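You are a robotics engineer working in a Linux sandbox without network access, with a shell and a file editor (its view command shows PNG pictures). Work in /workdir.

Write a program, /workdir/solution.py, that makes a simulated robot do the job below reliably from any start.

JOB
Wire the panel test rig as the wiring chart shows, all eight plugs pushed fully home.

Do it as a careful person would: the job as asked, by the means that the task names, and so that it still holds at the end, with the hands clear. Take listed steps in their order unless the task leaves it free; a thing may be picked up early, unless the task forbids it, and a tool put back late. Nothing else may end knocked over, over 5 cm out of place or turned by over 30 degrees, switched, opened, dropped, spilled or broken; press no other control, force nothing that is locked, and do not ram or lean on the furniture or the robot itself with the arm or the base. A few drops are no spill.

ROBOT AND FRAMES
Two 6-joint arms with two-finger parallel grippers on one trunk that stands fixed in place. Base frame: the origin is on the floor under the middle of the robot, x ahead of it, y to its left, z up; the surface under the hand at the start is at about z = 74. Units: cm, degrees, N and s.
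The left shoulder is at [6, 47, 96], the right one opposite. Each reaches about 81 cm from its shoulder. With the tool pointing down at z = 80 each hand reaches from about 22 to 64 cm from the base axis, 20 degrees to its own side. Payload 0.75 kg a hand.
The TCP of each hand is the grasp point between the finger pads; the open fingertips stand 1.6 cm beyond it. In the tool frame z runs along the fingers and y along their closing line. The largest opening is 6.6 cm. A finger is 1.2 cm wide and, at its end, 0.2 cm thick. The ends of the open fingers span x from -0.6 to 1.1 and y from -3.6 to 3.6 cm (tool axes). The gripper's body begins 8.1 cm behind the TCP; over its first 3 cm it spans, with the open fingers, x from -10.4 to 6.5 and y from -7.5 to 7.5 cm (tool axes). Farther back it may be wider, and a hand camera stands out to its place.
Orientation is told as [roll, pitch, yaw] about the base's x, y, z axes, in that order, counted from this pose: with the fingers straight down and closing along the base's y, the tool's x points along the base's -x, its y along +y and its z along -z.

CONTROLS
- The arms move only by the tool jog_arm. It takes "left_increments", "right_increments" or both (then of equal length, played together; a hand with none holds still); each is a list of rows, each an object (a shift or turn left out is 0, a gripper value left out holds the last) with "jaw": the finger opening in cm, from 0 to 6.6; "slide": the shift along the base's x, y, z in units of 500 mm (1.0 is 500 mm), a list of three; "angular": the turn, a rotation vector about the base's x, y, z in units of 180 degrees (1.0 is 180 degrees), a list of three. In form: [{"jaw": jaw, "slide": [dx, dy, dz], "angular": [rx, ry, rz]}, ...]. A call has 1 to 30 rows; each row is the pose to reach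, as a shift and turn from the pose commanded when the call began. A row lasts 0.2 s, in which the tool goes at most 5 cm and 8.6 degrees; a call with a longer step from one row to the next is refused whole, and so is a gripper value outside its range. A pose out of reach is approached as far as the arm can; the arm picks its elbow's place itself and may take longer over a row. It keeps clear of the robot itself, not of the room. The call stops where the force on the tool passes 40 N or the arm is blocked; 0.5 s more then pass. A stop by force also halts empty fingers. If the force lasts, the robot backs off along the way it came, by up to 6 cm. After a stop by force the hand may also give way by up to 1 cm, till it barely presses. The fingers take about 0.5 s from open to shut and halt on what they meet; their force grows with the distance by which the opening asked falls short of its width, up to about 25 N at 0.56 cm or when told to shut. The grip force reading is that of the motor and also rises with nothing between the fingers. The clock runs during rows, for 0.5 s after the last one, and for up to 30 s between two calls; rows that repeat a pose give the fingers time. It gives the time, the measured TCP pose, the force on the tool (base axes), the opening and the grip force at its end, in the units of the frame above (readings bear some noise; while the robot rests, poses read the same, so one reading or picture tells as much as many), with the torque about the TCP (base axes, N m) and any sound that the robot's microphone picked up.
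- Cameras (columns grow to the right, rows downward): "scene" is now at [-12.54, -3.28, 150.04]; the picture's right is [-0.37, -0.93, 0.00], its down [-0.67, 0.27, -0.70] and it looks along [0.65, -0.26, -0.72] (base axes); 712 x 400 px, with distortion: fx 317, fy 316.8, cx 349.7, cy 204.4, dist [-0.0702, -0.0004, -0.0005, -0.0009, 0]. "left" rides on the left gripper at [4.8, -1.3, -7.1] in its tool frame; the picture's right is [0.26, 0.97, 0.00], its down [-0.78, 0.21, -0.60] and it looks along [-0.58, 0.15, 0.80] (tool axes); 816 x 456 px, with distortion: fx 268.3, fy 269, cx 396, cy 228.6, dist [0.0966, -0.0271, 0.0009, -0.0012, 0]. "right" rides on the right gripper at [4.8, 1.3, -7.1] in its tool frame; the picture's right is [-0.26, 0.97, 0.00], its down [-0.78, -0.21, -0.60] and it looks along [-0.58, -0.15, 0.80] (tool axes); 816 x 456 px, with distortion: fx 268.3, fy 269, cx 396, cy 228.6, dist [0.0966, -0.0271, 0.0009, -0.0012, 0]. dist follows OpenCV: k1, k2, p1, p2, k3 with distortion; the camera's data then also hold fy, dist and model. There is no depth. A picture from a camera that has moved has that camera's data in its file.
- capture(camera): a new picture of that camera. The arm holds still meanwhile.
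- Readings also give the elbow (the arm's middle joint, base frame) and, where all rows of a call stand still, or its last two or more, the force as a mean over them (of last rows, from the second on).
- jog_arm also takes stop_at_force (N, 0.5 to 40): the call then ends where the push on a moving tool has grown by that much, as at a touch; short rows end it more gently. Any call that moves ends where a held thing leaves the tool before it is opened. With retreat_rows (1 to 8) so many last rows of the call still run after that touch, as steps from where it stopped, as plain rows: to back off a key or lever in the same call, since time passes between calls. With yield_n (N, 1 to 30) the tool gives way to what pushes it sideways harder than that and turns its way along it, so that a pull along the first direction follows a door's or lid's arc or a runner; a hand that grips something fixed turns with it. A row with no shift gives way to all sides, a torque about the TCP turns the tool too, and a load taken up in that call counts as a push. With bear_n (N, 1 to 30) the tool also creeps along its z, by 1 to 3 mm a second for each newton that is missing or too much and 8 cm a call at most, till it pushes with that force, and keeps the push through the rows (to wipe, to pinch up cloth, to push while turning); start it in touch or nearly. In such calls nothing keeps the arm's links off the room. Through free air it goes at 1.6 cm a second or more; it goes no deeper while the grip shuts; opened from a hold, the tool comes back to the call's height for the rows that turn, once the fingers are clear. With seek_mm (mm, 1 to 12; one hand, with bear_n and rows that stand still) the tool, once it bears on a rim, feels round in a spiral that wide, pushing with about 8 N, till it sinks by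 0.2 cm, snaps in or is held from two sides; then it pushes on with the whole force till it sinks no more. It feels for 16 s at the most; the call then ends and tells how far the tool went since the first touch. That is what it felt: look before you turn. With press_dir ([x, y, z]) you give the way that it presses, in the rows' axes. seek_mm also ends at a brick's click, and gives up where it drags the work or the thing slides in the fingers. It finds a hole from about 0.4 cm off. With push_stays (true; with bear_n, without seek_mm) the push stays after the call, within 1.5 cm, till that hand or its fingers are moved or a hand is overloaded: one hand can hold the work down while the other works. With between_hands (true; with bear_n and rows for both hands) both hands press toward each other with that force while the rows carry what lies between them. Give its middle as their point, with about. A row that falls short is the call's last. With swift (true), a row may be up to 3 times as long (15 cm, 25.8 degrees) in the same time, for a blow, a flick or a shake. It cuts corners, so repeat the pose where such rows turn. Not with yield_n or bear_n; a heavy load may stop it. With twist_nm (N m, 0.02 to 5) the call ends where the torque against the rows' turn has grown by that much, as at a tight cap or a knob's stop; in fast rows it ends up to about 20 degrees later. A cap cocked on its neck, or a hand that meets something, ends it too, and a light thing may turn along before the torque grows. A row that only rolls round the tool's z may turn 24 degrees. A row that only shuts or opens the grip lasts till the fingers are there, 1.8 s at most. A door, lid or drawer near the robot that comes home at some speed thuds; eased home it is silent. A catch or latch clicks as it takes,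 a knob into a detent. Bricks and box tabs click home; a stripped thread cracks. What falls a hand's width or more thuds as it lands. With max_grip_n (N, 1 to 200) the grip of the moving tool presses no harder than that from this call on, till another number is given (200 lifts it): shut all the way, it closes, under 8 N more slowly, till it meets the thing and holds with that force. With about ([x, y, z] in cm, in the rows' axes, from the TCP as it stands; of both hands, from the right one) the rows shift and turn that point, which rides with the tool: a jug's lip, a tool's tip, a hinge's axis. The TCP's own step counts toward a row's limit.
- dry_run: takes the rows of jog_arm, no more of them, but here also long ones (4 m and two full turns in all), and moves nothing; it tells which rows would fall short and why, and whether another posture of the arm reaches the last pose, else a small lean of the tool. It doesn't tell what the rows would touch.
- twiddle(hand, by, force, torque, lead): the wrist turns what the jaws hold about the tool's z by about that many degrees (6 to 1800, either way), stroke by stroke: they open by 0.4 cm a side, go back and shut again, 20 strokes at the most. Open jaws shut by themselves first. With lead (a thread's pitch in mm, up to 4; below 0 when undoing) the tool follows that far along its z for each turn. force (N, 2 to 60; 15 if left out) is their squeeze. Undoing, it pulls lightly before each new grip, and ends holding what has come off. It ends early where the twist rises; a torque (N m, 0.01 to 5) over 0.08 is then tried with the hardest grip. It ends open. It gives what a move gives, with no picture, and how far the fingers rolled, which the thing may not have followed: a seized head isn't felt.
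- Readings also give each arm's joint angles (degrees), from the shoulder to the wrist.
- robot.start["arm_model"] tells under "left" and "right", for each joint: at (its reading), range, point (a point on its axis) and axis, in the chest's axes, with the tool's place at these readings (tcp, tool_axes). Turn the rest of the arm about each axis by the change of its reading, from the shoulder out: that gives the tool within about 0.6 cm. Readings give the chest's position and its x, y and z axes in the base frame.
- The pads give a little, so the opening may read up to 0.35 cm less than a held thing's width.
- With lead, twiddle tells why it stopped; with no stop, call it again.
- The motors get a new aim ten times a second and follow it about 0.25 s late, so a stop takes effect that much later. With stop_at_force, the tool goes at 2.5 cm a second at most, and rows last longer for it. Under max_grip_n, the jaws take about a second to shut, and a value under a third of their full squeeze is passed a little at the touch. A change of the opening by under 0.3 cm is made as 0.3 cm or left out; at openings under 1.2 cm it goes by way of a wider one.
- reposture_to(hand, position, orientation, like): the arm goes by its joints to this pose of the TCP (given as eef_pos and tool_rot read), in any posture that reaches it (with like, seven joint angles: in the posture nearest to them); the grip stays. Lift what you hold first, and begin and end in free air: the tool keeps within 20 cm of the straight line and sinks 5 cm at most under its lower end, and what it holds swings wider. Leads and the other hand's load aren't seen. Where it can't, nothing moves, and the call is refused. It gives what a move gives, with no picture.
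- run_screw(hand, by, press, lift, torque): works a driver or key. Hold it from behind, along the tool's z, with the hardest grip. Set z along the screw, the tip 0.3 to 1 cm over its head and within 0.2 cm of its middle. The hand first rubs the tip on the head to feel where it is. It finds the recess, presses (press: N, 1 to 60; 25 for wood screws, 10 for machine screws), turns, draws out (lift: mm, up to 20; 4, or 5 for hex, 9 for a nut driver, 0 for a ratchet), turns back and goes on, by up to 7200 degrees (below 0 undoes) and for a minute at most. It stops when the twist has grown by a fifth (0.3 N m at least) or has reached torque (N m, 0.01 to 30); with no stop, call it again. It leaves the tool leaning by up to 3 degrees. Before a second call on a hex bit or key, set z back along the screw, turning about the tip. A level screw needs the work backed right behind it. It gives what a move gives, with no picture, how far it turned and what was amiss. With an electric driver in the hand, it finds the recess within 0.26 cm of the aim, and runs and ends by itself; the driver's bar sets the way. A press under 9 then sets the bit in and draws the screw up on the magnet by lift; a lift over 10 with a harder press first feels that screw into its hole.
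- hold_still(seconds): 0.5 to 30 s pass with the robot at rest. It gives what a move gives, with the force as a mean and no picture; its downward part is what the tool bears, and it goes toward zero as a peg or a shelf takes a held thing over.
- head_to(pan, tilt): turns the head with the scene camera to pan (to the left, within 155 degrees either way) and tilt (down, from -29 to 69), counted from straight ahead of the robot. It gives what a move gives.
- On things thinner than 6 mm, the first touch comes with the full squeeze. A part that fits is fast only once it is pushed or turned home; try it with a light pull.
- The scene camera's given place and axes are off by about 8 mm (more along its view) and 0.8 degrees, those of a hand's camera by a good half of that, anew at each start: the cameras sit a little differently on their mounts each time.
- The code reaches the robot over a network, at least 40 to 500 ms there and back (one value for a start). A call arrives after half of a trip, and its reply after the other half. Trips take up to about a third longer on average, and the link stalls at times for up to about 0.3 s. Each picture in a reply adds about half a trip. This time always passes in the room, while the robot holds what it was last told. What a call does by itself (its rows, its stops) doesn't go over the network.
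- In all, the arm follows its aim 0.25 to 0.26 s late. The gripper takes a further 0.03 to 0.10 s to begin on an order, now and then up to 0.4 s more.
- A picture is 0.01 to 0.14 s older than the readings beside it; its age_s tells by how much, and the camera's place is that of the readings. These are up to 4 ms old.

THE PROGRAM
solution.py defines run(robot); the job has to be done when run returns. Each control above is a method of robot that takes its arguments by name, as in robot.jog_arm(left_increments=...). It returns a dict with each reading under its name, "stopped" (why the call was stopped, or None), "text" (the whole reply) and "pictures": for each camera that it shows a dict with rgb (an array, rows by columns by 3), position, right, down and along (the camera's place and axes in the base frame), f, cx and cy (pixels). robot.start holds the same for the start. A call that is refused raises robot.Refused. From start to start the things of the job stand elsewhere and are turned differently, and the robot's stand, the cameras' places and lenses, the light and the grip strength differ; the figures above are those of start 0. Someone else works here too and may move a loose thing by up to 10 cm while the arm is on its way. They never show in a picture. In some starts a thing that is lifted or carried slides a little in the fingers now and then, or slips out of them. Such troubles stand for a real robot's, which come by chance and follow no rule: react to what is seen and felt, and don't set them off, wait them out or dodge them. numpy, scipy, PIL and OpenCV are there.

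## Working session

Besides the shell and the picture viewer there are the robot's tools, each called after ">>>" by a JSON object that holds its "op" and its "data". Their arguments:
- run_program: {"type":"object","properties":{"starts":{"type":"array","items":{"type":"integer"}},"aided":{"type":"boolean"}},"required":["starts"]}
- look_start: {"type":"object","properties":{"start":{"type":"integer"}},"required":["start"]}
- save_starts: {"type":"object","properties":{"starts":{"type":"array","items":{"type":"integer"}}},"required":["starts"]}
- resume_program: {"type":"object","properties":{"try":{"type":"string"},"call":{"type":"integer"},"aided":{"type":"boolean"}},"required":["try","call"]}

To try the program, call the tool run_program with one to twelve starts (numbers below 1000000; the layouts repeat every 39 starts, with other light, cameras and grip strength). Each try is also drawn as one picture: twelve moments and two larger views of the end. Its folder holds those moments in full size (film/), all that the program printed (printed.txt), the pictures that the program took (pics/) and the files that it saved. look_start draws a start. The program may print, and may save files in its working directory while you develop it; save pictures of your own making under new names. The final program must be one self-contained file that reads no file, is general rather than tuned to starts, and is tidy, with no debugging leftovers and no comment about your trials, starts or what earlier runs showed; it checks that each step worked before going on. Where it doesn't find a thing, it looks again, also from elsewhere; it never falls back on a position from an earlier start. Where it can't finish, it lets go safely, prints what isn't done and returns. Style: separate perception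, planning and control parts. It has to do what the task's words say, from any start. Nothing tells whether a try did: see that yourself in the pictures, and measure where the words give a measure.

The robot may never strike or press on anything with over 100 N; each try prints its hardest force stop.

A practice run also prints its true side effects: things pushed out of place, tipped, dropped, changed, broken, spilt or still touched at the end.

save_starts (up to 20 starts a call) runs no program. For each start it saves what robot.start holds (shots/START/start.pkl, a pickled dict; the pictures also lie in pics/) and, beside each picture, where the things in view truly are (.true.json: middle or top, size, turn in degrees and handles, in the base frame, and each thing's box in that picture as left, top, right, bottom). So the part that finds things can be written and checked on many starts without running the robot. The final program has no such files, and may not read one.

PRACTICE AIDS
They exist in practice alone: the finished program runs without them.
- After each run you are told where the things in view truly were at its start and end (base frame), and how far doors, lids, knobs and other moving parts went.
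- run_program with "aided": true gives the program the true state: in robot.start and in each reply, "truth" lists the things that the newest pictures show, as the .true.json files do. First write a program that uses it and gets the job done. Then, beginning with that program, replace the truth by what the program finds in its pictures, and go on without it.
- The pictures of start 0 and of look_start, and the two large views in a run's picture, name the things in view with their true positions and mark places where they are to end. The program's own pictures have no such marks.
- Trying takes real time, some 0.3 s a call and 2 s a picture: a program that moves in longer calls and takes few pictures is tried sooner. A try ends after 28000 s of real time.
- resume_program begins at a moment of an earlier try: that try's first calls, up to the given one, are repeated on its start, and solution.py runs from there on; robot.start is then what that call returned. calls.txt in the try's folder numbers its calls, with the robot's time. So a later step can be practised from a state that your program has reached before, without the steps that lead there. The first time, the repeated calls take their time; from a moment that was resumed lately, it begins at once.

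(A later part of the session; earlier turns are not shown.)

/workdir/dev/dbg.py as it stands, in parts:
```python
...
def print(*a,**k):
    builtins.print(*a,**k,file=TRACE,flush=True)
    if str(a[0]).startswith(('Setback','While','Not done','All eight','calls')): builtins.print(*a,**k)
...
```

>>> {"op": "run_program", "data": {"starts": [210,192,195,218,225,226,233,208]}}

```text
start 210: the program ran to its end; ended at 722 s after 365 calls; force stops 0; side effects: none; picture: runs/044_start210/film.png
truly, at the start (base frame, cm): blue signal lead middle [37.8, 4.6, 75.3]; blue plug middle [47.9, 9.3, 75.6], turned -89.0 degrees; blue plug middle [48.0, 0.3, 75.6], turned -89.0 degrees; red power lead middle [38.0, -13.4, 75.3]; red plug middle [48.2, -8.7, 75.6], turned -89.0 degrees; red plug middle [48.3, -17.7, 75.6], turned -89.0 degrees; white lamp lead middle [38.3, -31.4, 75.3]; white plug middle [48.4, -26.7, 75.6], turned -89.0 degrees; white plug middle [48.6, -35.7, 75.6], turned -89.0 degrees; yellow keypad lead middle [38.6, -49.4, 75.3]; yellow plug middle [49.0, -44.7, 75.6], turned -89.0 degrees; yellow plug middle [49.1, -53.7, 75.6], turned -89.0 degrees; panel test rig middle [47.3, -22.2, 78.3], turned -89.0 degrees
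truly, at the end (base frame, cm): blue signal lead middle [45.7, -32.9, 76.5]; blue plug middle [55.2, -24.0, 78.2], turned -88.0 degrees; blue plug middle [55.6, -40.2, 78.2], turned -89.0 degrees; red power lead middle [45.3, -4.1, 76.5]; red plug middle [54.7, 5.3, 78.2], turned -88.0 degrees; red plug middle [55.0, -13.2, 78.2], turned -89.0 degrees; white lamp lead middle [45.9, -38.2, 76.7]; white plug middle [55.4, -29.4, 78.2], turned -89.0 degrees; white plug middle [55.8, -47.2, 78.2], turned -89.0 degrees; yellow keypad lead middle [45.1, -11.8, 76.6]; yellow plug middle [55.1, -4.7, 78.2], turned -89.0 degrees; yellow plug middle [55.4, -18.4, 78.2], turned -89.0 degrees; panel test rig middle [47.7, -22.4, 78.3], turned -89.0 degrees
All eight plugs are home.

start 192: the program ran to its end; ended at 688 s after 343 calls; force stops 0; side effects: none; picture: runs/044_start192/film.png
truly, at the start (base frame, cm): blue signal lead middle [39.6, 4.8, 75.3]; blue plug middle [49.9, 9.0, 75.6], turned -92.0 degrees; blue plug middle [49.6, 0.0, 75.6], turned -92.0 degrees; red power lead middle [39.0, -13.3, 75.3]; red plug middle [49.4, -9.0, 75.6], turned -92.0 degrees; red plug middle [49.1, -18.0, 75.6], turned -92.0 degrees; white lamp lead middle [38.5, -31.2, 75.3]; white plug middle [48.8, -27.0, 75.6], turned -92.0 degrees; white plug middle [48.6, -36.0, 75.6], turned -92.0 degrees; yellow keypad lead middle [38.0, -49.2, 75.3]; yellow plug middle [48.5, -45.0, 75.6], turned -92.0 degrees; yellow plug middle [48.3, -54.0, 75.6], turned -92.0 degrees; panel test rig middle [47.9, -22.5, 78.3], turned -92.0 degrees
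truly, at the end (base frame, cm): blue signal lead middle [45.5, -33.1, 76.5]; blue plug middle [55.4, -24.5, 78.2], turned -92.0 degrees; blue plug middle [55.0, -40.7, 78.2], turned -92.0 degrees; red power lead middle [46.5, -4.1, 76.5]; red plug middle [56.3, 4.8, 78.2], turned -91.0 degrees; red plug middle [55.8, -13.7, 78.2], turned -92.0 degrees; white lamp lead middle [45.4, -38.2, 76.7]; white plug middle [55.3, -29.9, 78.2], turned -92.0 degrees; white plug middle [54.8, -47.7, 78.3], turned -92.0 degrees; yellow keypad lead middle [45.9, -11.8, 76.6]; yellow plug middle [56.3, -5.2, 78.2], turned -92.0 degrees; yellow plug middle [55.9, -18.9, 78.2], turned -92.0 degrees; panel test rig middle [48.0, -22.5, 78.3], turned -92.0 degrees
All eight plugs are home.

start 195: the program ran to its end; ended at 707 s after 372 calls; force stops 0; side effects: none; picture: runs/044_start195/film.png
truly, at the start (base frame, cm): blue signal lead middle [40.0, 5.8, 75.3]; blue plug middle [50.2, 10.2, 75.6], turned -90.0 degrees; blue plug middle [50.2, 1.2, 75.6], turned -90.0 degrees; red power lead middle [40.0, -12.3, 75.3]; red plug middle [50.2, -7.8, 75.6], turned -90.0 degrees; red plug middle [50.2, -16.8, 75.6], turned -90.0 degrees; white lamp lead middle [40.0, -30.2, 75.3]; white plug middle [50.1, -25.8, 75.6], turned -90.0 degrees; white plug middle [50.1, -34.8, 75.6], turned -90.0 degrees; yellow keypad lead middle [39.9, -48.2, 75.3]; yellow plug middle [50.4, -43.8, 75.6], turned -90.0 degrees; yellow plug middle [50.4, -52.8, 75.6], turned -90.0 degrees; panel test rig middle [49.1, -21.3, 78.3], turned -90.0 degrees
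truly, at the end (base frame, cm): blue signal lead middle [46.9, -31.4, 76.5]; blue plug middle [56.7, -23.1, 78.2], turned -90.0 degrees; blue plug middle [56.7, -39.2, 78.2], turned -90.0 degrees; red power lead middle [47.2, -3.1, 76.4]; red plug middle [56.7, 6.2, 78.2], turned -90.0 degrees; red plug middle [56.7, -12.2, 78.2], turned -91.0 degrees; white lamp lead middle [47.0, -37.2, 76.7]; white plug middle [56.6, -28.5, 78.2], turned -90.0 degrees; white plug middle [56.7, -46.3, 78.2], turned -90.0 degrees; yellow keypad lead middle [46.7, -10.6, 76.7]; yellow plug middle [56.9, -3.8, 78.2], turned -90.0 degrees; yellow plug middle [56.9, -17.5, 78.2], turned -90.0 degrees; panel test rig middle [49.1, -21.3, 78.3], turned -90.0 degrees
All eight plugs are home.

start 218: the program ran to its end; ended at 821 s after 431 calls; force stops 0; side effects: none; picture: runs/044_start218/film.png
truly, at the start (base frame, cm): blue signal lead middle [38.9, 5.6, 75.3]; blue plug middle [49.0, 10.5, 75.6], turned -88.0 degrees; blue plug middle [49.3, 1.5, 75.6], turned -88.0 degrees; red power lead middle [39.6, -12.4, 75.3]; red plug middle [50.0, -16.5, 75.6], turned -88.0 degrees; white lamp lead middle [40.2, -30.3, 75.3]; white plug middle [50.3, -25.5, 75.6], turned -88.0 degrees; white plug middle [50.6, -34.5, 75.6], turned -88.0 degrees; yellow keypad lead middle [40.9, -48.3, 75.3]; yellow plug middle [51.2, -43.5, 75.6], turned -88.0 degrees; yellow plug middle [51.5, -52.5, 75.6], turned -88.0 degrees; panel test rig middle [49.0, -21.0, 78.3], turned -88.0 degrees
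truly, at the end (base frame, cm): blue signal lead middle [47.4, -31.7, 76.5]; blue plug middle [56.8, -22.7, 78.2], turned -86.0 degrees; blue plug middle [57.4, -38.8, 78.2], turned -88.0 degrees; red power lead middle [46.6, -3.0, 76.4]; red plug middle [55.8, 6.6, 78.2], turned -87.0 degrees; red plug middle [56.5, -11.8, 78.2], turned -88.0 degrees; white lamp lead middle [47.7, -37.0, 76.8]; white plug middle [57.0, -28.0, 78.2], turned -88.0 degrees; white plug middle [57.6, -45.8, 78.3], turned -88.0 degrees; yellow keypad lead middle [46.5, -10.5, 76.7]; yellow plug middle [56.4, -3.3, 78.2], turned -88.0 degrees; yellow plug middle [56.9, -17.0, 78.2], turned -88.0 degrees; panel test rig middle [49.2, -21.1, 78.3], turned -88.0 degrees; wiring chart middle [77.8, -22.5, 87.3], turned -90.0 degrees
All eight plugs are home.

start 225: the program ran to its end; ended at 601 s after 370 calls; force stops 0; side effects: none; picture: runs/044_start225/film.png
truly, at the start (base frame, cm): blue signal lead middle [38.5, 10.5, 75.3]; blue plug middle [48.8, 14.7, 75.6], turned -92.0 degrees; blue plug middle [48.5, 5.7, 75.6], turned -92.0 degrees; red power lead middle [38.0, -7.5, 75.3]; red plug middle [48.3, -3.3, 75.6], turned -92.0 degrees; red plug middle [48.1, -12.3, 75.6], turned -92.0 degrees; white lamp lead middle [37.5, -25.5, 75.3]; white plug middle [47.8, -21.3, 75.6], turned -92.0 degrees; white plug middle [47.5, -30.3, 75.6], turned -92.0 degrees; yellow keypad lead middle [37.0, -43.5, 75.3]; yellow plug middle [47.5, -39.3, 75.6], turned -92.0 degrees; yellow plug middle [47.3, -48.3, 75.6], turned -92.0 degrees; panel test rig middle [46.9, -16.8, 78.3], turned -92.0 degrees
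truly, at the end (base frame, cm): blue signal lead middle [44.4, -27.1, 76.5]; blue plug middle [54.4, -18.8, 78.2], turned -91.0 degrees; blue plug middle [54.0, -34.9, 78.2], turned -92.0 degrees; red power lead middle [45.5, 1.5, 76.4]; red plug middle [55.3, 10.5, 78.2], turned -91.0 degrees; red plug middle [54.7, -8.0, 78.2], turned -92.0 degrees; white lamp lead middle [44.4, -32.5, 76.8]; white plug middle [54.3, -24.2, 78.2], turned -92.0 degrees; white plug middle [53.7, -42.0, 78.3], turned -92.0 degrees; yellow keypad lead middle [44.8, -6.1, 76.7]; yellow plug middle [55.1, 0.5, 78.2], turned -91.0 degrees; yellow plug middle [54.8, -13.2, 78.2], turned -92.0 degrees; panel test rig middle [46.9, -16.8, 78.3], turned -92.0 degrees
All eight plugs are home.

start 226: the program ran to its end; ended at 565 s after 343 calls; force stops 0; side effects: none; picture: runs/044_start226/film.png
truly, at the start (base frame, cm): blue signal lead middle [38.0, 10.6, 75.3]; blue plug middle [48.3, 14.9, 75.6], turned -91.0 degrees; blue plug middle [48.2, 5.9, 75.6], turned -91.0 degrees; red power lead middle [37.8, -7.5, 75.3]; red plug middle [48.0, -3.1, 75.6], turned -91.0 degrees; red plug middle [47.9, -12.1, 75.6], turned -91.0 degrees; white lamp lead middle [37.5, -25.4, 75.3]; white plug middle [47.7, -21.1, 75.6], turned -91.0 degrees; white plug middle [47.6, -30.1, 75.6], turned -91.0 degrees; yellow keypad lead middle [37.2, -43.4, 75.3]; yellow plug middle [47.7, -39.1, 75.6], turned -91.0 degrees; yellow plug middle [47.5, -48.1, 75.6], turned -91.0 degrees; panel test rig middle [46.7, -16.6, 78.3], turned -91.0 degrees
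truly, at the end (base frame, cm): blue signal lead middle [44.4, -27.0, 76.5]; blue plug middle [54.3, -18.6, 78.2], turned -90.0 degrees; blue plug middle [54.0, -34.7, 78.2], turned -91.0 degrees; red power lead middle [45.1, 1.7, 76.4]; red plug middle [54.8, 10.8, 78.2], turned -90.0 degrees; red plug middle [54.5, -7.7, 78.2], turned -91.0 degrees; white lamp lead middle [44.4, -32.4, 76.8]; white plug middle [54.2, -23.9, 78.2], turned -91.0 degrees; white plug middle [53.9, -41.7, 78.3], turned -91.0 degrees; yellow keypad lead middle [44.6, -5.9, 76.7]; yellow plug middle [54.9, 0.8, 78.2], turned -91.0 degrees; yellow plug middle [54.6, -12.9, 78.2], turned -91.0 degrees; panel test rig middle [46.8, -16.6, 78.3], turned -91.0 degrees
All eight plugs are home.

start 233: the program ran to its end; ended at 643 s after 383 calls; force stops 0; side effects: none; picture: runs/044_start233/film.png
truly, at the start (base frame, cm): blue signal lead middle [38.7, 4.5, 75.3]; blue plug middle [48.8, 9.0, 75.6], turned -90.0 degrees; blue plug middle [48.8, 0.0, 75.6], turned -90.0 degrees; red power lead middle [38.7, -13.5, 75.3]; red plug middle [48.9, -9.0, 75.6], turned -90.0 degrees; red plug middle [48.9, -18.0, 75.6], turned -90.0 degrees; white lamp lead middle [38.7, -31.5, 75.3]; white plug middle [48.8, -27.0, 75.6], turned -90.0 degrees; white plug middle [48.8, -36.0, 75.6], turned -90.0 degrees; yellow keypad lead middle [38.7, -49.5, 75.3]; yellow plug middle [49.1, -45.0, 75.6], turned -90.0 degrees; panel test rig middle [47.8, -22.5, 78.3], turned -90.0 degrees
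truly, at the end (base frame, cm): blue signal lead middle [45.9, -32.7, 76.5]; blue plug middle [55.6, -24.4, 78.2], turned -89.0 degrees; blue plug middle [55.7, -40.6, 78.2], turned -90.0 degrees; red power lead middle [46.0, -4.2, 76.5]; red plug middle [55.5, 4.9, 78.2], turned -89.0 degrees; red plug middle [55.6, -13.5, 78.2], turned -90.0 degrees; white lamp lead middle [46.1, -38.5, 76.8]; white plug middle [55.6, -29.8, 78.2], turned -89.0 degrees; white plug middle [55.7, -47.5, 78.3], turned -90.0 degrees; yellow keypad lead middle [45.6, -11.9, 76.6]; yellow plug middle [55.7, -5.1, 78.2], turned -89.0 degrees; yellow plug middle [55.8, -18.7, 78.2], turned -90.0 degrees; panel test rig middle [48.1, -22.6, 78.3], turned -90.0 degrees
All eight plugs are home.

start 208: the program ran to its end; ended at 778 s after 417 calls; force stops 0; side effects: none; picture: runs/044_start208/film.png
truly, at the start (base frame, cm): blue signal lead middle [38.7, 9.5, 75.3]; blue plug middle [48.8, 14.0, 75.6], turned -90.0 degrees; blue plug middle [48.8, 5.0, 75.6], turned -90.0 degrees; red power lead middle [38.7, -8.5, 75.3]; red plug middle [48.9, -4.0, 75.6], turned -90.0 degrees; red plug middle [48.9, -13.0, 75.6], turned -90.0 degrees; white lamp lead middle [38.7, -26.5, 75.3]; white plug middle [48.9, -22.0, 75.6], turned -90.0 degrees; white plug middle [48.9, -31.0, 75.6], turned -90.0 degrees; yellow keypad lead middle [38.7, -44.5, 75.3]; yellow plug middle [49.1, -40.0, 75.6], turned -90.0 degrees; yellow plug middle [49.1, -49.0, 75.6], turned -90.0 degrees; panel test rig middle [47.8, -17.5, 78.3], turned -90.0 degrees
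truly, at the end (base frame, cm): blue signal lead middle [46.0, -28.3, 76.5]; blue plug middle [55.7, -19.4, 78.2], turned -89.0 degrees; blue plug middle [55.7, -35.6, 78.2], turned -89.0 degrees; red power lead middle [46.1, 0.6, 76.3]; red plug middle [55.6, 9.9, 78.2], turned -90.0 degrees; red plug middle [55.7, -8.5, 78.2], turned -90.0 degrees; white lamp lead middle [46.1, -33.3, 76.7]; white plug middle [55.7, -24.7, 78.2], turned -90.0 degrees; white plug middle [55.8, -42.5, 78.3], turned -90.0 degrees; yellow keypad lead middle [45.7, -7.0, 76.7]; yellow plug middle [55.9, -0.1, 78.2], turned -89.0 degrees; yellow plug middle [55.9, -13.7, 78.2], turned -90.0 degrees; panel test rig middle [48.2, -17.6, 78.3], turned -90.0 degrees
All eight plugs are home.
```

>>> {"op": "run_program", "data": {"starts": [1025,1036,1021,1041,1038,1016,1051,1043,1015,1042,1018,1046]}}

```text
start 1025: the program ran to its end; ended at 597 s after 356 calls; force stops 0; side effects: none; picture: runs/045_start1025/film.png
truly, at the start (base frame, cm): blue signal lead middle [23.7, 14.5, 75.3]; blue plug middle [33.8, 19.0, 75.6], turned -90.0 degrees; blue plug middle [33.8, 10.0, 75.6], turned -90.0 degrees; red power lead middle [23.7, -3.5, 75.3]; red plug middle [33.9, 1.0, 75.6], turned -90.0 degrees; red plug middle [33.9, -8.0, 75.6], turned -90.0 degrees; white lamp lead middle [23.7, -21.5, 75.3]; white plug middle [33.8, -17.0, 75.6], turned -90.0 degrees; white plug middle [33.8, -26.0, 75.6], turned -90.0 degrees; yellow keypad lead middle [23.7, -39.5, 75.3]; yellow plug middle [34.1, -35.0, 75.6], turned -90.0 degrees; yellow plug middle [34.1, -44.0, 75.6], turned -90.0 degrees; panel test rig middle [32.8, -12.5, 78.3], turned -90.0 degrees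; wiring chart middle [60.8, -21.2, 87.3], turned -92.0 degrees
truly, at the end (base frame, cm): blue signal lead middle [30.7, -22.7, 76.5]; blue plug middle [40.4, -14.3, 78.2], turned -90.0 degrees; blue plug middle [40.4, -30.5, 78.2], turned -90.0 degrees; red power lead middle [30.9, 5.7, 76.4]; red plug middle [40.4, 15.0, 78.2], turned -89.0 degrees; red plug middle [40.4, -3.5, 78.2], turned -90.0 degrees; white lamp lead middle [30.8, -28.4, 76.6]; white plug middle [40.4, -19.7, 78.2], turned -90.0 degrees; white plug middle [40.4, -37.5, 78.2], turned -90.0 degrees; yellow keypad lead middle [30.5, -1.7, 76.6]; yellow plug middle [40.6, 5.0, 78.2], turned -90.0 degrees; yellow plug middle [40.7, -8.7, 78.2], turned -90.0 degrees; panel test rig middle [32.9, -12.5, 78.3], turned -90.0 degrees; wiring chart middle [60.8, -21.2, 87.3], turned -92.0 degrees
All eight plugs are home.

start 1036: the program ran to its end; ended at 616 s after 358 calls; force stops 0; side effects: none; picture: runs/045_start1036/film.png
truly, at the start (base frame, cm): blue signal lead middle [23.7, 14.5, 75.3]; blue plug middle [33.8, 19.0, 75.6], turned -90.0 degrees; blue plug middle [33.8, 10.0, 75.6], turned -90.0 degrees; red power lead middle [23.7, -3.5, 75.3]; red plug middle [33.9, 1.0, 75.6], turned -90.0 degrees; red plug middle [33.9, -8.0, 75.6], turned -90.0 degrees; white lamp lead middle [23.7, -21.5, 75.3]; white plug middle [33.9, -17.0, 75.6], turned -90.0 degrees; white plug middle [33.9, -26.0, 75.6], turned -90.0 degrees; yellow keypad lead middle [23.7, -39.5, 75.3]; yellow plug middle [34.1, -35.0, 75.6], turned -90.0 degrees; yellow plug middle [34.1, -44.0, 75.6], turned -90.0 degrees; panel test rig middle [32.8, -12.5, 78.3], turned -90.0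 degrees; wiring chart middle [63.8, -16.0, 87.3], turned -89.0 degrees
truly, at the end (base frame, cm): blue signal lead middle [30.7, -22.9, 76.5]; blue plug middle [40.4, -14.3, 78.2], turned -90.0 degrees; blue plug middle [40.4, -30.5, 78.2], turned -90.0 degrees; red power lead middle [30.9, 5.7, 76.4]; red plug middle [40.4, 15.0, 78.2], turned -89.0 degrees; red plug middle [40.4, -3.5, 78.2], turned -90.0 degrees; white lamp lead middle [30.8, -28.3, 76.7]; white plug middle [40.4, -19.7, 78.1], turned -90.0 degrees; white plug middle [40.4, -37.5, 78.2], turned -90.0 degrees; yellow keypad lead middle [30.5, -1.7, 76.6]; yellow plug middle [40.6, 5.0, 78.2], turned -90.0 degrees; yellow plug middle [40.7, -8.7, 78.2], turned -90.0 degrees; panel test rig middle [32.9, -12.5, 78.3], turned -90.0 degrees
All eight plugs are home.

start 1021: the program ran to its end; ended at 702 s after 357 calls; force stops 0; side effects: none; picture: runs/045_start1021/film.png
truly, at the start (base frame, cm): blue signal lead middle [24.9, 11.0, 75.3]; blue plug middle [35.1, 15.4, 75.6], turned -91.0 degrees; blue plug middle [35.0, 6.4, 75.6], turned -91.0 degrees; red power lead middle [24.7, -7.0, 75.3]; red plug middle [34.9, -2.6, 75.6], turned -91.0 degrees; red plug middle [34.8, -11.6, 75.6], turned -91.0 degrees; white lamp lead middle [24.5, -25.0, 75.3]; white plug middle [34.7, -20.6, 75.6], turned -91.0 degrees; white plug middle [34.6, -29.6, 75.6], turned -91.0 degrees; yellow keypad lead middle [24.2, -43.0, 75.3]; yellow plug middle [34.7, -38.6, 75.6], turned -91.0 degrees; yellow plug middle [34.6, -47.6, 75.6], turned -91.0 degrees; panel test rig middle [33.7, -16.1, 78.3], turned -91.0 degrees
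truly, at the end (base frame, cm): blue signal lead middle [31.4, -26.4, 76.5]; blue plug middle [41.2, -18.0, 78.2], turned -89.0 degrees; blue plug middle [41.0, -34.1, 78.2], turned -91.0 degrees; red power lead middle [32.0, 2.1, 76.4]; red plug middle [41.6, 11.3, 78.2], turned -90.0 degrees; red plug middle [41.4, -7.2, 78.2], turned -91.0 degrees; white lamp lead middle [31.5, -31.9, 76.7]; white plug middle [41.2, -23.4, 78.2], turned -91.0 degrees; white plug middle [41.0, -41.2, 78.2], turned -91.0 degrees; yellow keypad lead middle [31.5, -5.2, 76.6]; yellow plug middle [41.8, 1.3, 78.2], turned -91.0 degrees; yellow plug middle [41.6, -12.4, 78.2], turned -91.0 degrees; panel test rig middle [33.8, -16.1, 78.3], turned -91.0 degrees; wiring chart middle [62.7, -22.2, 87.3], turned -92.0 degrees
All eight plugs are home.

start 1041: the program ran to its end; ended at 584 s after 355 calls; force stops 0; side effects: none; picture: runs/045_start1041/film.png
truly, at the start (base frame, cm): blue signal lead middle [24.0, 10.6, 75.3]; blue plug middle [34.0, 15.3, 75.6], turned -89.0 degrees; blue plug middle [34.3, 6.3, 75.6], turned -88.0 degrees; red power lead middle [24.4, -7.4, 75.3]; red plug middle [34.5, -2.7, 75.6], turned -89.0 degrees; red plug middle [34.7, -11.7, 75.6], turned -88.0 degrees; white lamp lead middle [24.9, -25.4, 75.3]; white plug middle [35.0, -20.6, 75.6], turned -89.0 degrees; white plug middle [35.2, -29.6, 75.6], turned -88.0 degrees; yellow keypad lead middle [25.4, -43.4, 75.3]; yellow plug middle [35.7, -38.6, 75.6], turned -89.0 degrees; yellow plug middle [35.9, -47.6, 75.6], turned -88.0 degrees; panel test rig middle [33.8, -16.2, 78.3], turned -89.0 degrees; wiring chart middle [63.9, -10.1, 87.3], turned -92.0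 degrees
truly, at the end (base frame, cm): blue signal lead middle [31.9, -26.4, 76.5]; blue plug middle [41.4, -17.8, 78.2], turned -88.0 degrees; blue plug middle [41.8, -34.0, 78.2], turned -89.0 degrees; red power lead middle [31.4, 2.0, 76.4]; red plug middle [40.7, 11.5, 78.2], turned -88.0 degrees; red plug middle [41.2, -7.0, 78.2], turned -89.0 degrees; white lamp lead middle [32.2, -32.1, 76.7]; white plug middle [41.6, -23.2, 78.2], turned -88.0 degrees; white plug middle [42.0, -41.0, 78.2], turned -89.0 degrees; yellow keypad lead middle [31.2, -5.5, 76.5]; yellow plug middle [41.2, 1.5, 78.2], turned -88.0 degrees; yellow plug middle [41.5, -12.2, 78.2], turned -89.0 degrees; panel test rig middle [33.8, -16.2, 78.3], turned -89.0 degrees
All eight plugs are home.

start 1038: the program ran to its end; ended at 722 s after 405 calls; force stops 0; side effects: none; picture: runs/045_start1038/film.png
truly, at the start (base frame, cm): blue signal lead middle [24.8, 11.0, 75.3]; blue plug middle [35.0, 15.4, 75.6], turned -90.0 degrees; blue plug middle [35.0, 6.4, 75.6], turned -90.0 degrees; red power lead middle [24.7, -7.1, 75.3]; red plug middle [34.9, -2.6, 75.6], turned -90.0 degrees; red plug middle [34.9, -11.6, 75.6], turned -90.0 degrees; white lamp lead middle [24.7, -25.0, 75.3]; white plug middle [34.9, -20.6, 75.6], turned -90.0 degrees; white plug middle [34.8, -29.6, 75.6], turned -90.0 degrees; yellow keypad lead middle [24.6, -43.0, 75.3]; yellow plug middle [35.1, -38.6, 75.6], turned -90.0 degrees; yellow plug middle [35.0, -47.6, 75.6], turned -90.0 degrees; panel test rig middle [33.8, -16.1, 78.3], turned -90.0 degrees; wiring chart middle [63.9, -23.0, 87.3], turned -91.0 degrees
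truly, at the end (base frame, cm): blue signal lead middle [32.4, -26.3, 76.4]; blue plug middle [42.1, -18.1, 78.2], turned -89.0 degrees; blue plug middle [42.3, -34.2, 78.2], turned -89.0 degrees; red power lead middle [32.3, 1.9, 76.4]; red plug middle [41.7, 11.3, 78.2], turned -89.0 degrees; red plug middle [42.0, -7.2, 78.2], turned -90.0 degrees; white lamp lead middle [32.6, -32.3, 76.6]; white plug middle [42.1, -23.4, 78.2], turned -89.0 degrees; white plug middle [42.4, -41.2, 78.2], turned -89.0 degrees; yellow keypad lead middle [32.0, -5.6, 76.6]; yellow plug middle [42.1, 1.3, 78.2], turned -89.0 degrees; yellow plug middle [42.3, -12.4, 78.2], turned -89.0 degrees; panel test rig middle [34.5, -16.3, 78.3], turned -89.0 degrees
All eight plugs are home.

start 1016: the program ran to its end; ended at 994 s after 523 calls; force stops 0; side effects: none; picture: runs/045_start1016/film.png
truly, at the start (base frame, cm): blue signal lead middle [28.7, 24.5, 75.3]; blue plug middle [38.8, 29.0, 75.6], turned -90.0 degrees; blue plug middle [38.8, 20.0, 75.6], turned -90.0 degrees; red power lead middle [28.7, 6.5, 75.3]; red plug middle [38.9, 11.0, 75.6], turned -90.0 degrees; red plug middle [38.9, 2.0, 75.6], turned -90.0 degrees; white lamp lead middle [28.7, -11.5, 75.3]; white plug middle [38.9, -7.0, 75.6], turned -90.0 degrees; white plug middle [38.9, -16.0, 75.6], turned -90.0 degrees; yellow keypad lead middle [28.7, -29.5, 75.3]; yellow plug middle [39.1, -25.0, 75.6], turned -90.0 degrees; yellow plug middle [39.1, -34.0, 75.6], turned -90.0 degrees; panel test rig middle [37.8, -2.5, 78.3], turned -90.0 degrees; wiring chart middle [67.6, 2.0, 87.3], turned -86.0 degrees
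truly, at the end (base frame, cm): blue signal lead middle [36.2, -12.4, 76.4]; blue plug middle [46.1, -4.2, 78.2], turned -91.0 degrees; blue plug middle [45.8, -20.4, 78.2], turned -91.0 degrees; red power lead middle [36.9, 16.1, 76.4]; red plug middle [46.5, 25.1, 78.2], turned -90.0 degrees; red plug middle [46.2, 6.7, 78.2], turned -92.0 degrees; white lamp lead middle [36.2, -18.0, 76.7]; white plug middle [46.0, -9.6, 78.2], turned -91.0 degrees; white plug middle [45.7, -27.4, 78.2], turned -91.0 degrees; yellow keypad lead middle [36.3, 8.4, 76.5]; yellow plug middle [46.6, 15.1, 78.2], turned -91.0 degrees; yellow plug middle [46.4, 1.4, 78.2], turned -91.0 degrees; panel test rig middle [38.6, -2.3, 78.3], turned -91.0 degrees
Setback: the white plug has slid in the fingers.
Setback: the white plug has slid in the fingers.
All eight plugs are home.

start 1051: the program ran to its end; ended at 598 s after 359 calls; force stops 0; side effects: none; picture: runs/045_start1051/film.png
truly, at the start (base frame, cm): blue signal lead middle [33.7, 19.5, 75.3]; blue plug middle [43.8, 24.0, 75.6], turned -90.0 degrees; blue plug middle [43.8, 15.0, 75.6], turned -90.0 degrees; red power lead middle [33.7, 1.5, 75.3]; red plug middle [43.9, 6.0, 75.6], turned -90.0 degrees; red plug middle [43.9, -3.0, 75.6], turned -90.0 degrees; white lamp lead middle [33.7, -16.5, 75.3]; white plug middle [43.8, -12.0, 75.6], turned -90.0 degrees; white plug middle [43.8, -21.0, 75.6], turned -90.0 degrees; yellow keypad lead middle [33.7, -34.5, 75.3]; yellow plug middle [44.1, -30.0, 75.6], turned -90.0 degrees; yellow plug middle [44.1, -39.0, 75.6], turned -90.0 degrees; panel test rig middle [42.8, -7.5, 78.3], turned -90.0 degrees; wiring chart middle [74.1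, 1.4, 87.3], turned -79.0 degrees
truly, at the end (base frame, cm): blue signal lead middle [40.7, -17.6, 76.5]; blue plug middle [50.4, -9.3, 78.2], turned -90.0 degrees; blue plug middle [50.4, -25.5, 78.2], turned -90.0 degrees; red power lead middle [40.9, 10.7, 76.4]; red plug middle [50.4, 20.0, 78.2], turned -90.0 degrees; red plug middle [50.4, 1.5, 78.2], turned -90.0 degrees; white lamp lead middle [40.7, -23.4, 76.7]; white plug middle [50.4, -14.7, 78.2], turned -90.0 degrees; white plug middle [50.4, -32.5, 78.2], turned -90.0 degrees; yellow keypad lead middle [40.5, 3.3, 76.5]; yellow plug middle [50.6, 10.0, 78.2], turned -90.0 degrees; yellow plug middle [50.6, -3.7, 78.2], turned -90.0 degrees; panel test rig middle [42.8, -7.5, 78.3], turned -90.0 degrees
All eight plugs are home.

start 1043: the program ran to its end; ended at 643 s after 361 calls; force stops 0; side effects: none; picture: runs/045_start1043/film.png
truly, at the start (base frame, cm): blue signal lead middle [33.5, 25.6, 75.3]; blue plug middle [43.6, 30.1, 75.6], turned -90.0 degrees; blue plug middle [43.6, 21.1, 75.6], turned -90.0 degrees; red power lead middle [33.4, 7.6, 75.3]; red plug middle [43.6, 12.1, 75.6], turned -90.0 degrees; red plug middle [43.6, 3.1, 75.6], turned -90.0 degrees; white lamp lead middle [33.4, -10.4, 75.3]; white plug middle [43.6, -5.9, 75.6], turned -90.0 degrees; white plug middle [43.5, -14.9, 75.6], turned -90.0 degrees; yellow keypad lead middle [33.3, -28.4, 75.3]; yellow plug middle [43.8, -23.9, 75.6], turned -90.0 degrees; yellow plug middle [43.7, -32.9, 75.6], turned -90.0 degrees; panel test rig middle [42.5, -1.4, 78.3], turned -90.0 degrees; wiring chart middle [73.8, -8.4, 87.3], turned -86.0 degrees
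truly, at the end (base frame, cm): blue signal lead middle [40.4, -11.6, 76.5]; blue plug middle [50.2, -3.2, 78.2], turned -90.0 degrees; blue plug middle [50.1, -19.4, 78.2], turned -90.0 degrees; red power lead middle [40.8, 16.8, 76.4]; red plug middle [50.4, 26.1, 78.2], turned -90.0 degrees; red plug middle [50.3, 7.6, 78.2], turned -91.0 degrees; white lamp lead middle [40.5, -17.3, 76.6]; white plug middle [50.2, -8.6, 78.2], turned -90.0 degrees; white plug middle [50.1, -26.4, 78.2], turned -90.0 degrees; yellow keypad lead middle [40.4, 9.3, 76.6]; yellow plug middle [50.6, 16.1, 78.2], turned -90.0 degrees; yellow plug middle [50.5, 2.4, 78.2], turned -90.0 degrees; panel test rig middle [42.7, -1.4, 78.3], turned -90.0 degrees
All eight plugs are home.

start 1015: the program ran to its end; ended at 622 s after 346 calls; force stops 0; side effects: none; picture: runs/045_start1015/film.png
truly, at the start (base frame, cm): blue signal lead middle [34.5, 20.3, 75.3]; blue plug middle [44.9, 24.4, 75.6], turned -92.0 degrees; blue plug middle [44.5, 15.4, 75.6], turned -92.0 degrees; red power lead middle [33.9, 2.3, 75.3]; red plug middle [44.2, 6.5, 75.6], turned -92.0 degrees; red plug middle [43.9, -2.5, 75.6], turned -92.0 degrees; white lamp lead middle [33.3, -15.7, 75.3]; white plug middle [43.6, -11.5, 75.6], turned -92.0 degrees; white plug middle [43.3, -20.5, 75.6], turned -92.0 degrees; yellow keypad lead middle [32.6, -33.6, 75.3]; yellow plug middle [43.2, -29.5, 75.6], turned -92.0 degrees; yellow plug middle [42.9, -38.5, 75.6], turned -92.0 degrees; panel test rig middle [42.7, -7.0, 78.3], turned -92.0 degrees; wiring chart middle [74.1, -2.9, 87.3], turned -84.0 degrees
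truly, at the end (base frame, cm): blue signal lead middle [40.2, -17.0, 76.5]; blue plug middle [50.2, -9.1, 78.2], turned -92.0 degrees; blue plug middle [49.6, -25.2, 78.2], turned -93.0 degrees; red power lead middle [41.4, 11.3, 76.4]; red plug middle [51.3, 20.2, 78.2], turned -91.0 degrees; red plug middle [50.6, 1.7, 78.2], turned -92.0 degrees; white lamp lead middle [40.1, -22.8, 76.6]; white plug middle [50.1, -14.5, 78.2], turned -92.0 degrees; white plug middle [49.4, -32.2, 78.1], turned -92.0 degrees; yellow keypad lead middle [40.8, 3.7, 76.5]; yellow plug middle [51.2, 10.2, 78.2], turned -92.0 degrees; yellow plug middle [50.7, -3.5, 78.2], turned -92.0 degrees; panel test rig middle [42.8, -7.0, 78.3], turned -92.0 degrees
All eight plugs are home.

start 1042: the program ran to its end; ended at 561 s after 344 calls; force stops 0; side effects: none; picture: runs/045_start1042/film.png
truly, at the start (base frame, cm): blue signal lead middle [33.7, 20.0, 75.3]; blue plug middle [44.0, 24.2, 75.6], turned -92.0 degrees; blue plug middle [43.8, 15.2, 75.6], turned -91.0 degrees; red power lead middle [33.2, 2.0, 75.3]; red plug middle [43.6, 6.2, 75.6], turned -92.0 degrees; red plug middle [43.3, -2.8, 75.6], turned -91.0 degrees; white lamp lead middle [32.8, -16.0, 75.3]; white plug middle [43.1, -11.8, 75.6], turned -92.0 degrees; white plug middle [42.8, -20.8, 75.6], turned -91.0 degrees; yellow keypad lead middle [32.3, -34.0, 75.3]; yellow plug middle [42.9, -29.8, 75.6], turned -92.0 degrees; yellow plug middle [42.6, -38.8, 75.6], turned -91.0 degrees; panel test rig middle [42.1, -7.2, 78.3], turned -91.0 degrees; wiring chart middle [71.7, -14.8, 87.3], turned -87.0 degrees
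truly, at the end (base frame, cm): blue signal lead middle [39.7, -17.4, 76.5]; blue plug middle [49.7, -9.3, 78.2], turned -91.0 degrees; blue plug middle [49.2, -25.4, 78.2], turned -92.0 degrees; red power lead middle [40.7, 11.1, 76.4]; red plug middle [50.5, 20.0, 78.2], turned -91.0 degrees; red plug middle [50.0, 1.6, 78.2], turned -92.0 degrees; white lamp lead middle [39.7, -23.1, 76.8]; white plug middle [49.5, -14.6, 78.2], turned -91.0 degrees; white plug middle [49.0, -32.4, 78.3], turned -92.0 degrees; yellow keypad lead middle [40.1, 3.4, 76.5]; yellow plug middle [50.4, 10.0, 78.2], turned -91.0 degrees; yellow plug middle [50.1, -3.6, 78.2], turned -92.0 degrees; panel test rig middle [42.2, -7.2, 78.3], turned -91.0 degrees
All eight plugs are home.

start 1018: the program ran to its end; ended at 612 s after 355 calls; force stops 0; side effects: none; picture: runs/045_start1018/film.png
truly, at the start (base frame, cm): blue signal lead middle [28.5, 20.5, 75.3]; blue plug middle [38.8, 24.7, 75.6], turned -92.0 degrees; blue plug middle [38.6, 15.7, 75.6], turned -92.0 degrees; red power lead middle [28.1, 2.5, 75.3]; red plug middle [38.4, 6.7, 75.6], turned -92.0 degrees; red plug middle [38.1, -2.3, 75.6], turned -91.0 degrees; white lamp lead middle [27.6, -15.5, 75.3]; white plug middle [37.9, -11.3, 75.6], turned -92.0 degrees; white plug middle [37.6, -20.3, 75.6], turned -92.0 degrees; yellow keypad lead middle [27.1, -33.5, 75.3]; yellow plug middle [37.6, -29.3, 75.6], turned -92.0 degrees; yellow plug middle [37.4, -38.3, 75.6], turned -91.0 degrees; panel test rig middle [36.9, -6.8, 78.3], turned -92.0 degrees; wiring chart middle [67.4, -5.4, 87.3], turned -88.0 degrees
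truly, at the end (base frame, cm): blue signal lead middle [34.5, -16.8, 76.5]; blue plug middle [44.5, -8.8, 78.2], turned -92.0 degrees; blue plug middle [44.1, -25.0, 78.2], turned -92.0 degrees; red power lead middle [35.6, 11.5, 76.4]; red plug middle [45.3, 20.5, 78.2], turned -91.0 degrees; red plug middle [44.8, 2.1, 78.2], turned -92.0 degrees; white lamp lead middle [34.5, -22.6, 76.7]; white plug middle [44.3, -14.1, 78.2], turned -92.0 degrees; white plug middle [43.9, -31.9, 78.2], turned -92.0 degrees; yellow keypad lead middle [35.0, 4.1, 76.5]; yellow plug middle [45.3, 10.5, 78.2], turned -91.0 degrees; yellow plug middle [44.9, -3.2, 78.2], turned -92.0 degrees; panel test rig middle [37.0, -6.7, 78.3], turned -92.0 degrees
All eight plugs are home.

start 1046: the program ran to its end; ended at 569 s after 328 calls; force stops 0; side effects: none; picture: runs/045_start1046/film.png
truly, at the start (base frame, cm): blue signal lead middle [29.9, 16.1, 75.3]; blue plug middle [40.2, 20.4, 75.6], turned -91.0 degrees; blue plug middle [40.0, 11.4, 75.6], turned -91.0 degrees; red power lead middle [29.5, -1.9, 75.3]; red plug middle [39.8, 2.4, 75.6], turned -91.0 degrees; red plug middle [39.6, -6.6, 75.6], turned -91.0 degrees; white lamp lead middle [29.0, -19.8, 75.3]; white plug middle [39.3, -15.6, 75.6], turned -91.0 degrees; white plug middle [39.1, -24.6, 75.6], turned -91.0 degrees; yellow keypad lead middle [28.6, -37.8, 75.3]; yellow plug middle [39.1, -33.6, 75.6], turned -91.0 degrees; yellow plug middle [38.9, -42.6, 75.6], turned -91.0 degrees; panel test rig middle [38.4, -11.1, 78.3], turned -91.0 degrees; wiring chart middle [68.2, -4.0, 87.3], turned -86.0 degrees
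truly, at the end (base frame, cm): blue signal lead middle [36.0, -21.2, 76.5]; blue plug middle [45.9, -13.1, 78.2], turned -91.0 degrees; blue plug middle [45.5, -29.3, 78.2], turned -91.0 degrees; red power lead middle [36.9, 7.2, 76.4]; red plug middle [46.7, 16.2, 78.2], turned -91.0 degrees; red plug middle [46.2, -2.3, 78.1], turned -92.0 degrees; white lamp lead middle [36.0, -26.9, 76.7]; white plug middle [45.8, -18.5, 78.2], turned -91.0 degrees; white plug middle [45.4, -36.3, 78.2], turned -92.0 degrees; yellow keypad lead middle [36.3, -0.5, 76.5]; yellow plug middle [46.7, 6.2, 78.2], turned -91.0 degrees; yellow plug middle [46.3, -7.5, 78.2], turned -92.0 degrees; panel test rig middle [38.4, -11.1, 78.3], turned -91.0 degrees
All eight plugs are home.
```

```bash
cd /workdir && cat > dev/final_check.py <<'EOF'
import numpy as np
# start: rig at start, rig at end, then blue, blue, red, red, white, white, yellow, yellow (x y)
T='''210 47.3 -22.2 47.7 -22.4 55.2 -24.0 55.6 -40.2 54.7 5.3 55.0 -13.2 55.4 -29.4 55.8 -47.2 55.1 -4.7 55.4 -18.4
192 47.9 -22.5 48.0 -22.5 55.4 -24.5 55.0 -40.7 56.3 4.8 55.8 -13.7 55.3 -29.9 54.8 -47.7 56.3 -5.2 55.9 -18.9
195 49.1 -21.3 49.1 -21.3 56.7 -23.1 56.7 -39.2 56.7 6.2 56.7 -12.2 56.6 -28.5 56.7 -46.3 56.9 -3.8 56.9 -17.5
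218 49.0 -21.0 49.2 -21.1 56.8 -22.7 57.4 -38.8 55.8 6.6 56.5 -11.8 57.0 -28.0 57.6 -45.8 56.4 -3.3 56.9 -17.0
225 46.9 -16.8 46.9 -16.8 54.4 -18.8 54.0 -34.9 55.3 10.5 54.7 -8.0 54.3 -24.2 53.7 -42.0 55.1 0.5 54.8 -13.2
226 46.7 -16.6 46.8 -16.6 54.3 -18.6 54.0 -34.7 54.8 10.8 54.5 -7.7 54.2 -23.9 53.9 -41.7 54.9 0.8 54.6 -12.9
233 47.8 -22.5 48.1 -22.6 55.6 -24.4 55.7 -40.6 55.5 4.9 55.6 -13.5 55.6 -29.8 55.7 -47.5 55.7 -5.1 55.8 -18.7
208 47.8 -17.5 48.2 -17.6 55.7 -19.4 55.7 -35.6 55.6 9.9 55.7 -8.5 55.7 -24.7 55.8 -42.5 55.9 -0.1 55.9 -13.7
1025 32.8 -12.5 32.9 -12.5 40.4 -14.3 40.4 -30.5 40.4 15.0 40.4 -3.5 40.4 -19.7 40.4 -37.5 40.6 5.0 40.7 -8.7
1036 32.8 -12.5 32.9 -12.5 40.4 -14.3 40.4 -30.5 40.4 15.0 40.4 -3.5 40.4 -19.7 40.4 -37.5 40.6 5.0 40.7 -8.7
1021 33.7 -16.1 33.8 -16.1 41.2 -18.0 41.0 -34.1 41.6 11.3 41.4 -7.2 41.2 -23.4 41.0 -41.2 41.8 1.3 41.6 -12.4
1041 33.8 -16.2 33.8 -16.2 41.4 -17.8 41.8 -34.0 40.7 11.5 41.2 -7.0 41.6 -23.2 42.0 -41.0 41.2 1.5 41.5 -12.2
1038 33.8 -16.1 34.5 -16.3 42.1 -18.1 42.3 -34.2 41.7 11.3 42.0 -7.2 42.1 -23.4 42.4 -41.2 42.1 1.3 42.3 -12.4
1016 37.8 -2.5 38.6 -2.3 46.1 -4.2 45.8 -20.4 46.5 25.1 46.2 6.7 46.0 -9.6 45.7 -27.4 46.6 15.1 46.4 1.4
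1051 42.8 -7.5 42.8 -7.5 50.4 -9.3 50.4 -25.5 50.4 20.0 50.4 1.5 50.4 -14.7 50.4 -32.5 50.6 10.0 50.6 -3.7
1043 42.5 -1.4 42.7 -1.4 50.2 -3.2 50.1 -19.4 50.4 26.1 50.3 7.6 50.2 -8.6 50.1 -26.4 50.6 16.1 50.5 2.4
1015 42.7 -7.0 42.8 -7.0 50.2 -9.1 49.6 -25.2 51.3 20.2 50.6 1.7 50.1 -14.5 49.4 -32.2 51.2 10.2 50.7 -3.5
1042 42.1 -7.2 42.2 -7.2 49.7 -9.3 49.2 -25.4 50.5 20.0 50.0 1.6 49.5 -14.6 49.0 -32.4 50.4 10.0 50.1 -3.6
1018 36.9 -6.8 37.0 -6.7 44.5 -8.8 44.1 -25.0 45.3 20.5 44.8 2.1 44.3 -14.1 43.9 -31.9 45.3 10.5 44.9 -3.2
1046 38.4 -11.1 38.4 -11.1 45.9 -13.1 45.5 -29.3 46.7 16.2 46.2 -2.3 45.8 -18.5 45.4 -36.3 46.7 6.2 46.3 -7.5'''
Y=np.array([-1.8,-18,27.5,9,-7.2,-25,17.5,3.8]); X=np.array([7.55]*6+[7.78]*2)
for l in T.split('\n'):
    v=np.array(l.split(),float); p=v[5:].reshape(8,2)-v[3:5]
    a=np.arctan2((X*p[:,1]-Y*p[:,0]).sum(),(X*p[:,0]+Y*p[:,1]).sum())
    q=p@np.array([[np.cos(a),-np.sin(a)],[np.sin(a),np.cos(a)]])
    print(int(v[0]),'worst short of seat %.2f  worst sideways %.2f  rig slid %.1f'%((X-q[:,0]).max(),np.abs(q[:,1]-Y).max(),np.linalg.norm(v[3:5]-v[1:3])))
EOF
python3 dev/final_check.py; md5sum solution.py runs/044_start210/solution.py runs/045_start1046/solution.py; grep -n -E "open\(|truth|pickle|import " solution.py; awk 'length > 120' solution.py | wc -l
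```

```text
210 worst short of seat 0.09  worst sideways 0.04  rig slid 0.4
192 worst short of seat 0.10  worst sideways 0.03  rig slid 0.1
195 worst short of seat 0.05  worst sideways 0.10  rig slid 0.0
218 worst short of seat 0.01  worst sideways 0.06  rig slid 0.2
225 worst short of seat 0.06  worst sideways 0.10  rig slid 0.0
226 worst short of seat 0.04  worst sideways 0.07  rig slid 0.1
233 worst short of seat 0.10  worst sideways 0.07  rig slid 0.3
208 worst short of seat 0.11  worst sideways 0.07  rig slid 0.4
1025 worst short of seat 0.08  worst sideways 0.00  rig slid 0.1
1036 worst short of seat 0.08  worst sideways 0.00  rig slid 0.1
1021 worst short of seat 0.13  worst sideways 0.09  rig slid 0.1
1041 worst short of seat -0.01  worst sideways 0.02  rig slid 0.0
1038 worst short of seat 0.04  worst sideways 0.09  rig slid 0.7
1016 worst short of seat 0.09  worst sideways 0.11  rig slid 0.8
1051 worst short of seat -0.02  worst sideways 0.00  rig slid 0.0
1043 worst short of seat 0.06  worst sideways 0.04  rig slid 0.2
1015 worst short of seat 0.09  worst sideways 0.06  rig slid 0.1
1042 worst short of seat 0.08  worst sideways 0.08  rig slid 0.1
1018 worst short of seat 0.04  worst sideways 0.09  rig slid 0.1
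1046 worst short of seat 0.00  worst sideways 0.01  rig slid 0.0
3dbcd663cb6d9c75aff5ec7a7d1755cd  solution.py
3dbcd663cb6d9c75aff5ec7a7d1755cd  runs/044_start210/solution.py
3dbcd663cb6d9c75aff5ec7a7d1755cd  runs/045_start1046/solution.py
7:import itertools
8:from collections import Counter, namedtuple
9:from contextlib import contextmanager
10:from functools import partial
12:import cv2
13:import numpy as np
14:from scipy.spatial.transform import Rotation
0
```

View /workdir/runs/045_start1016/film.png

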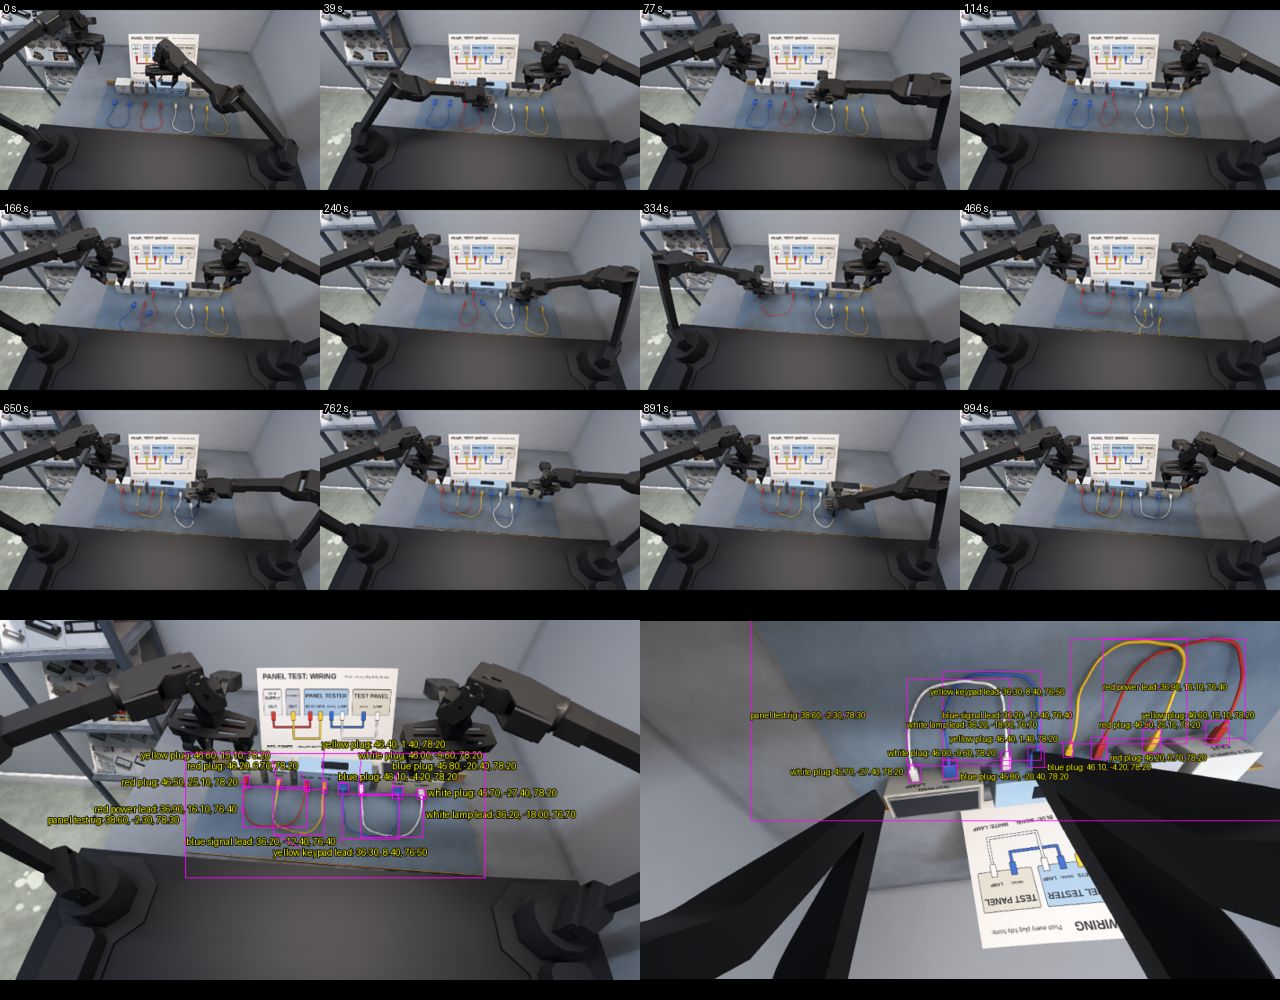

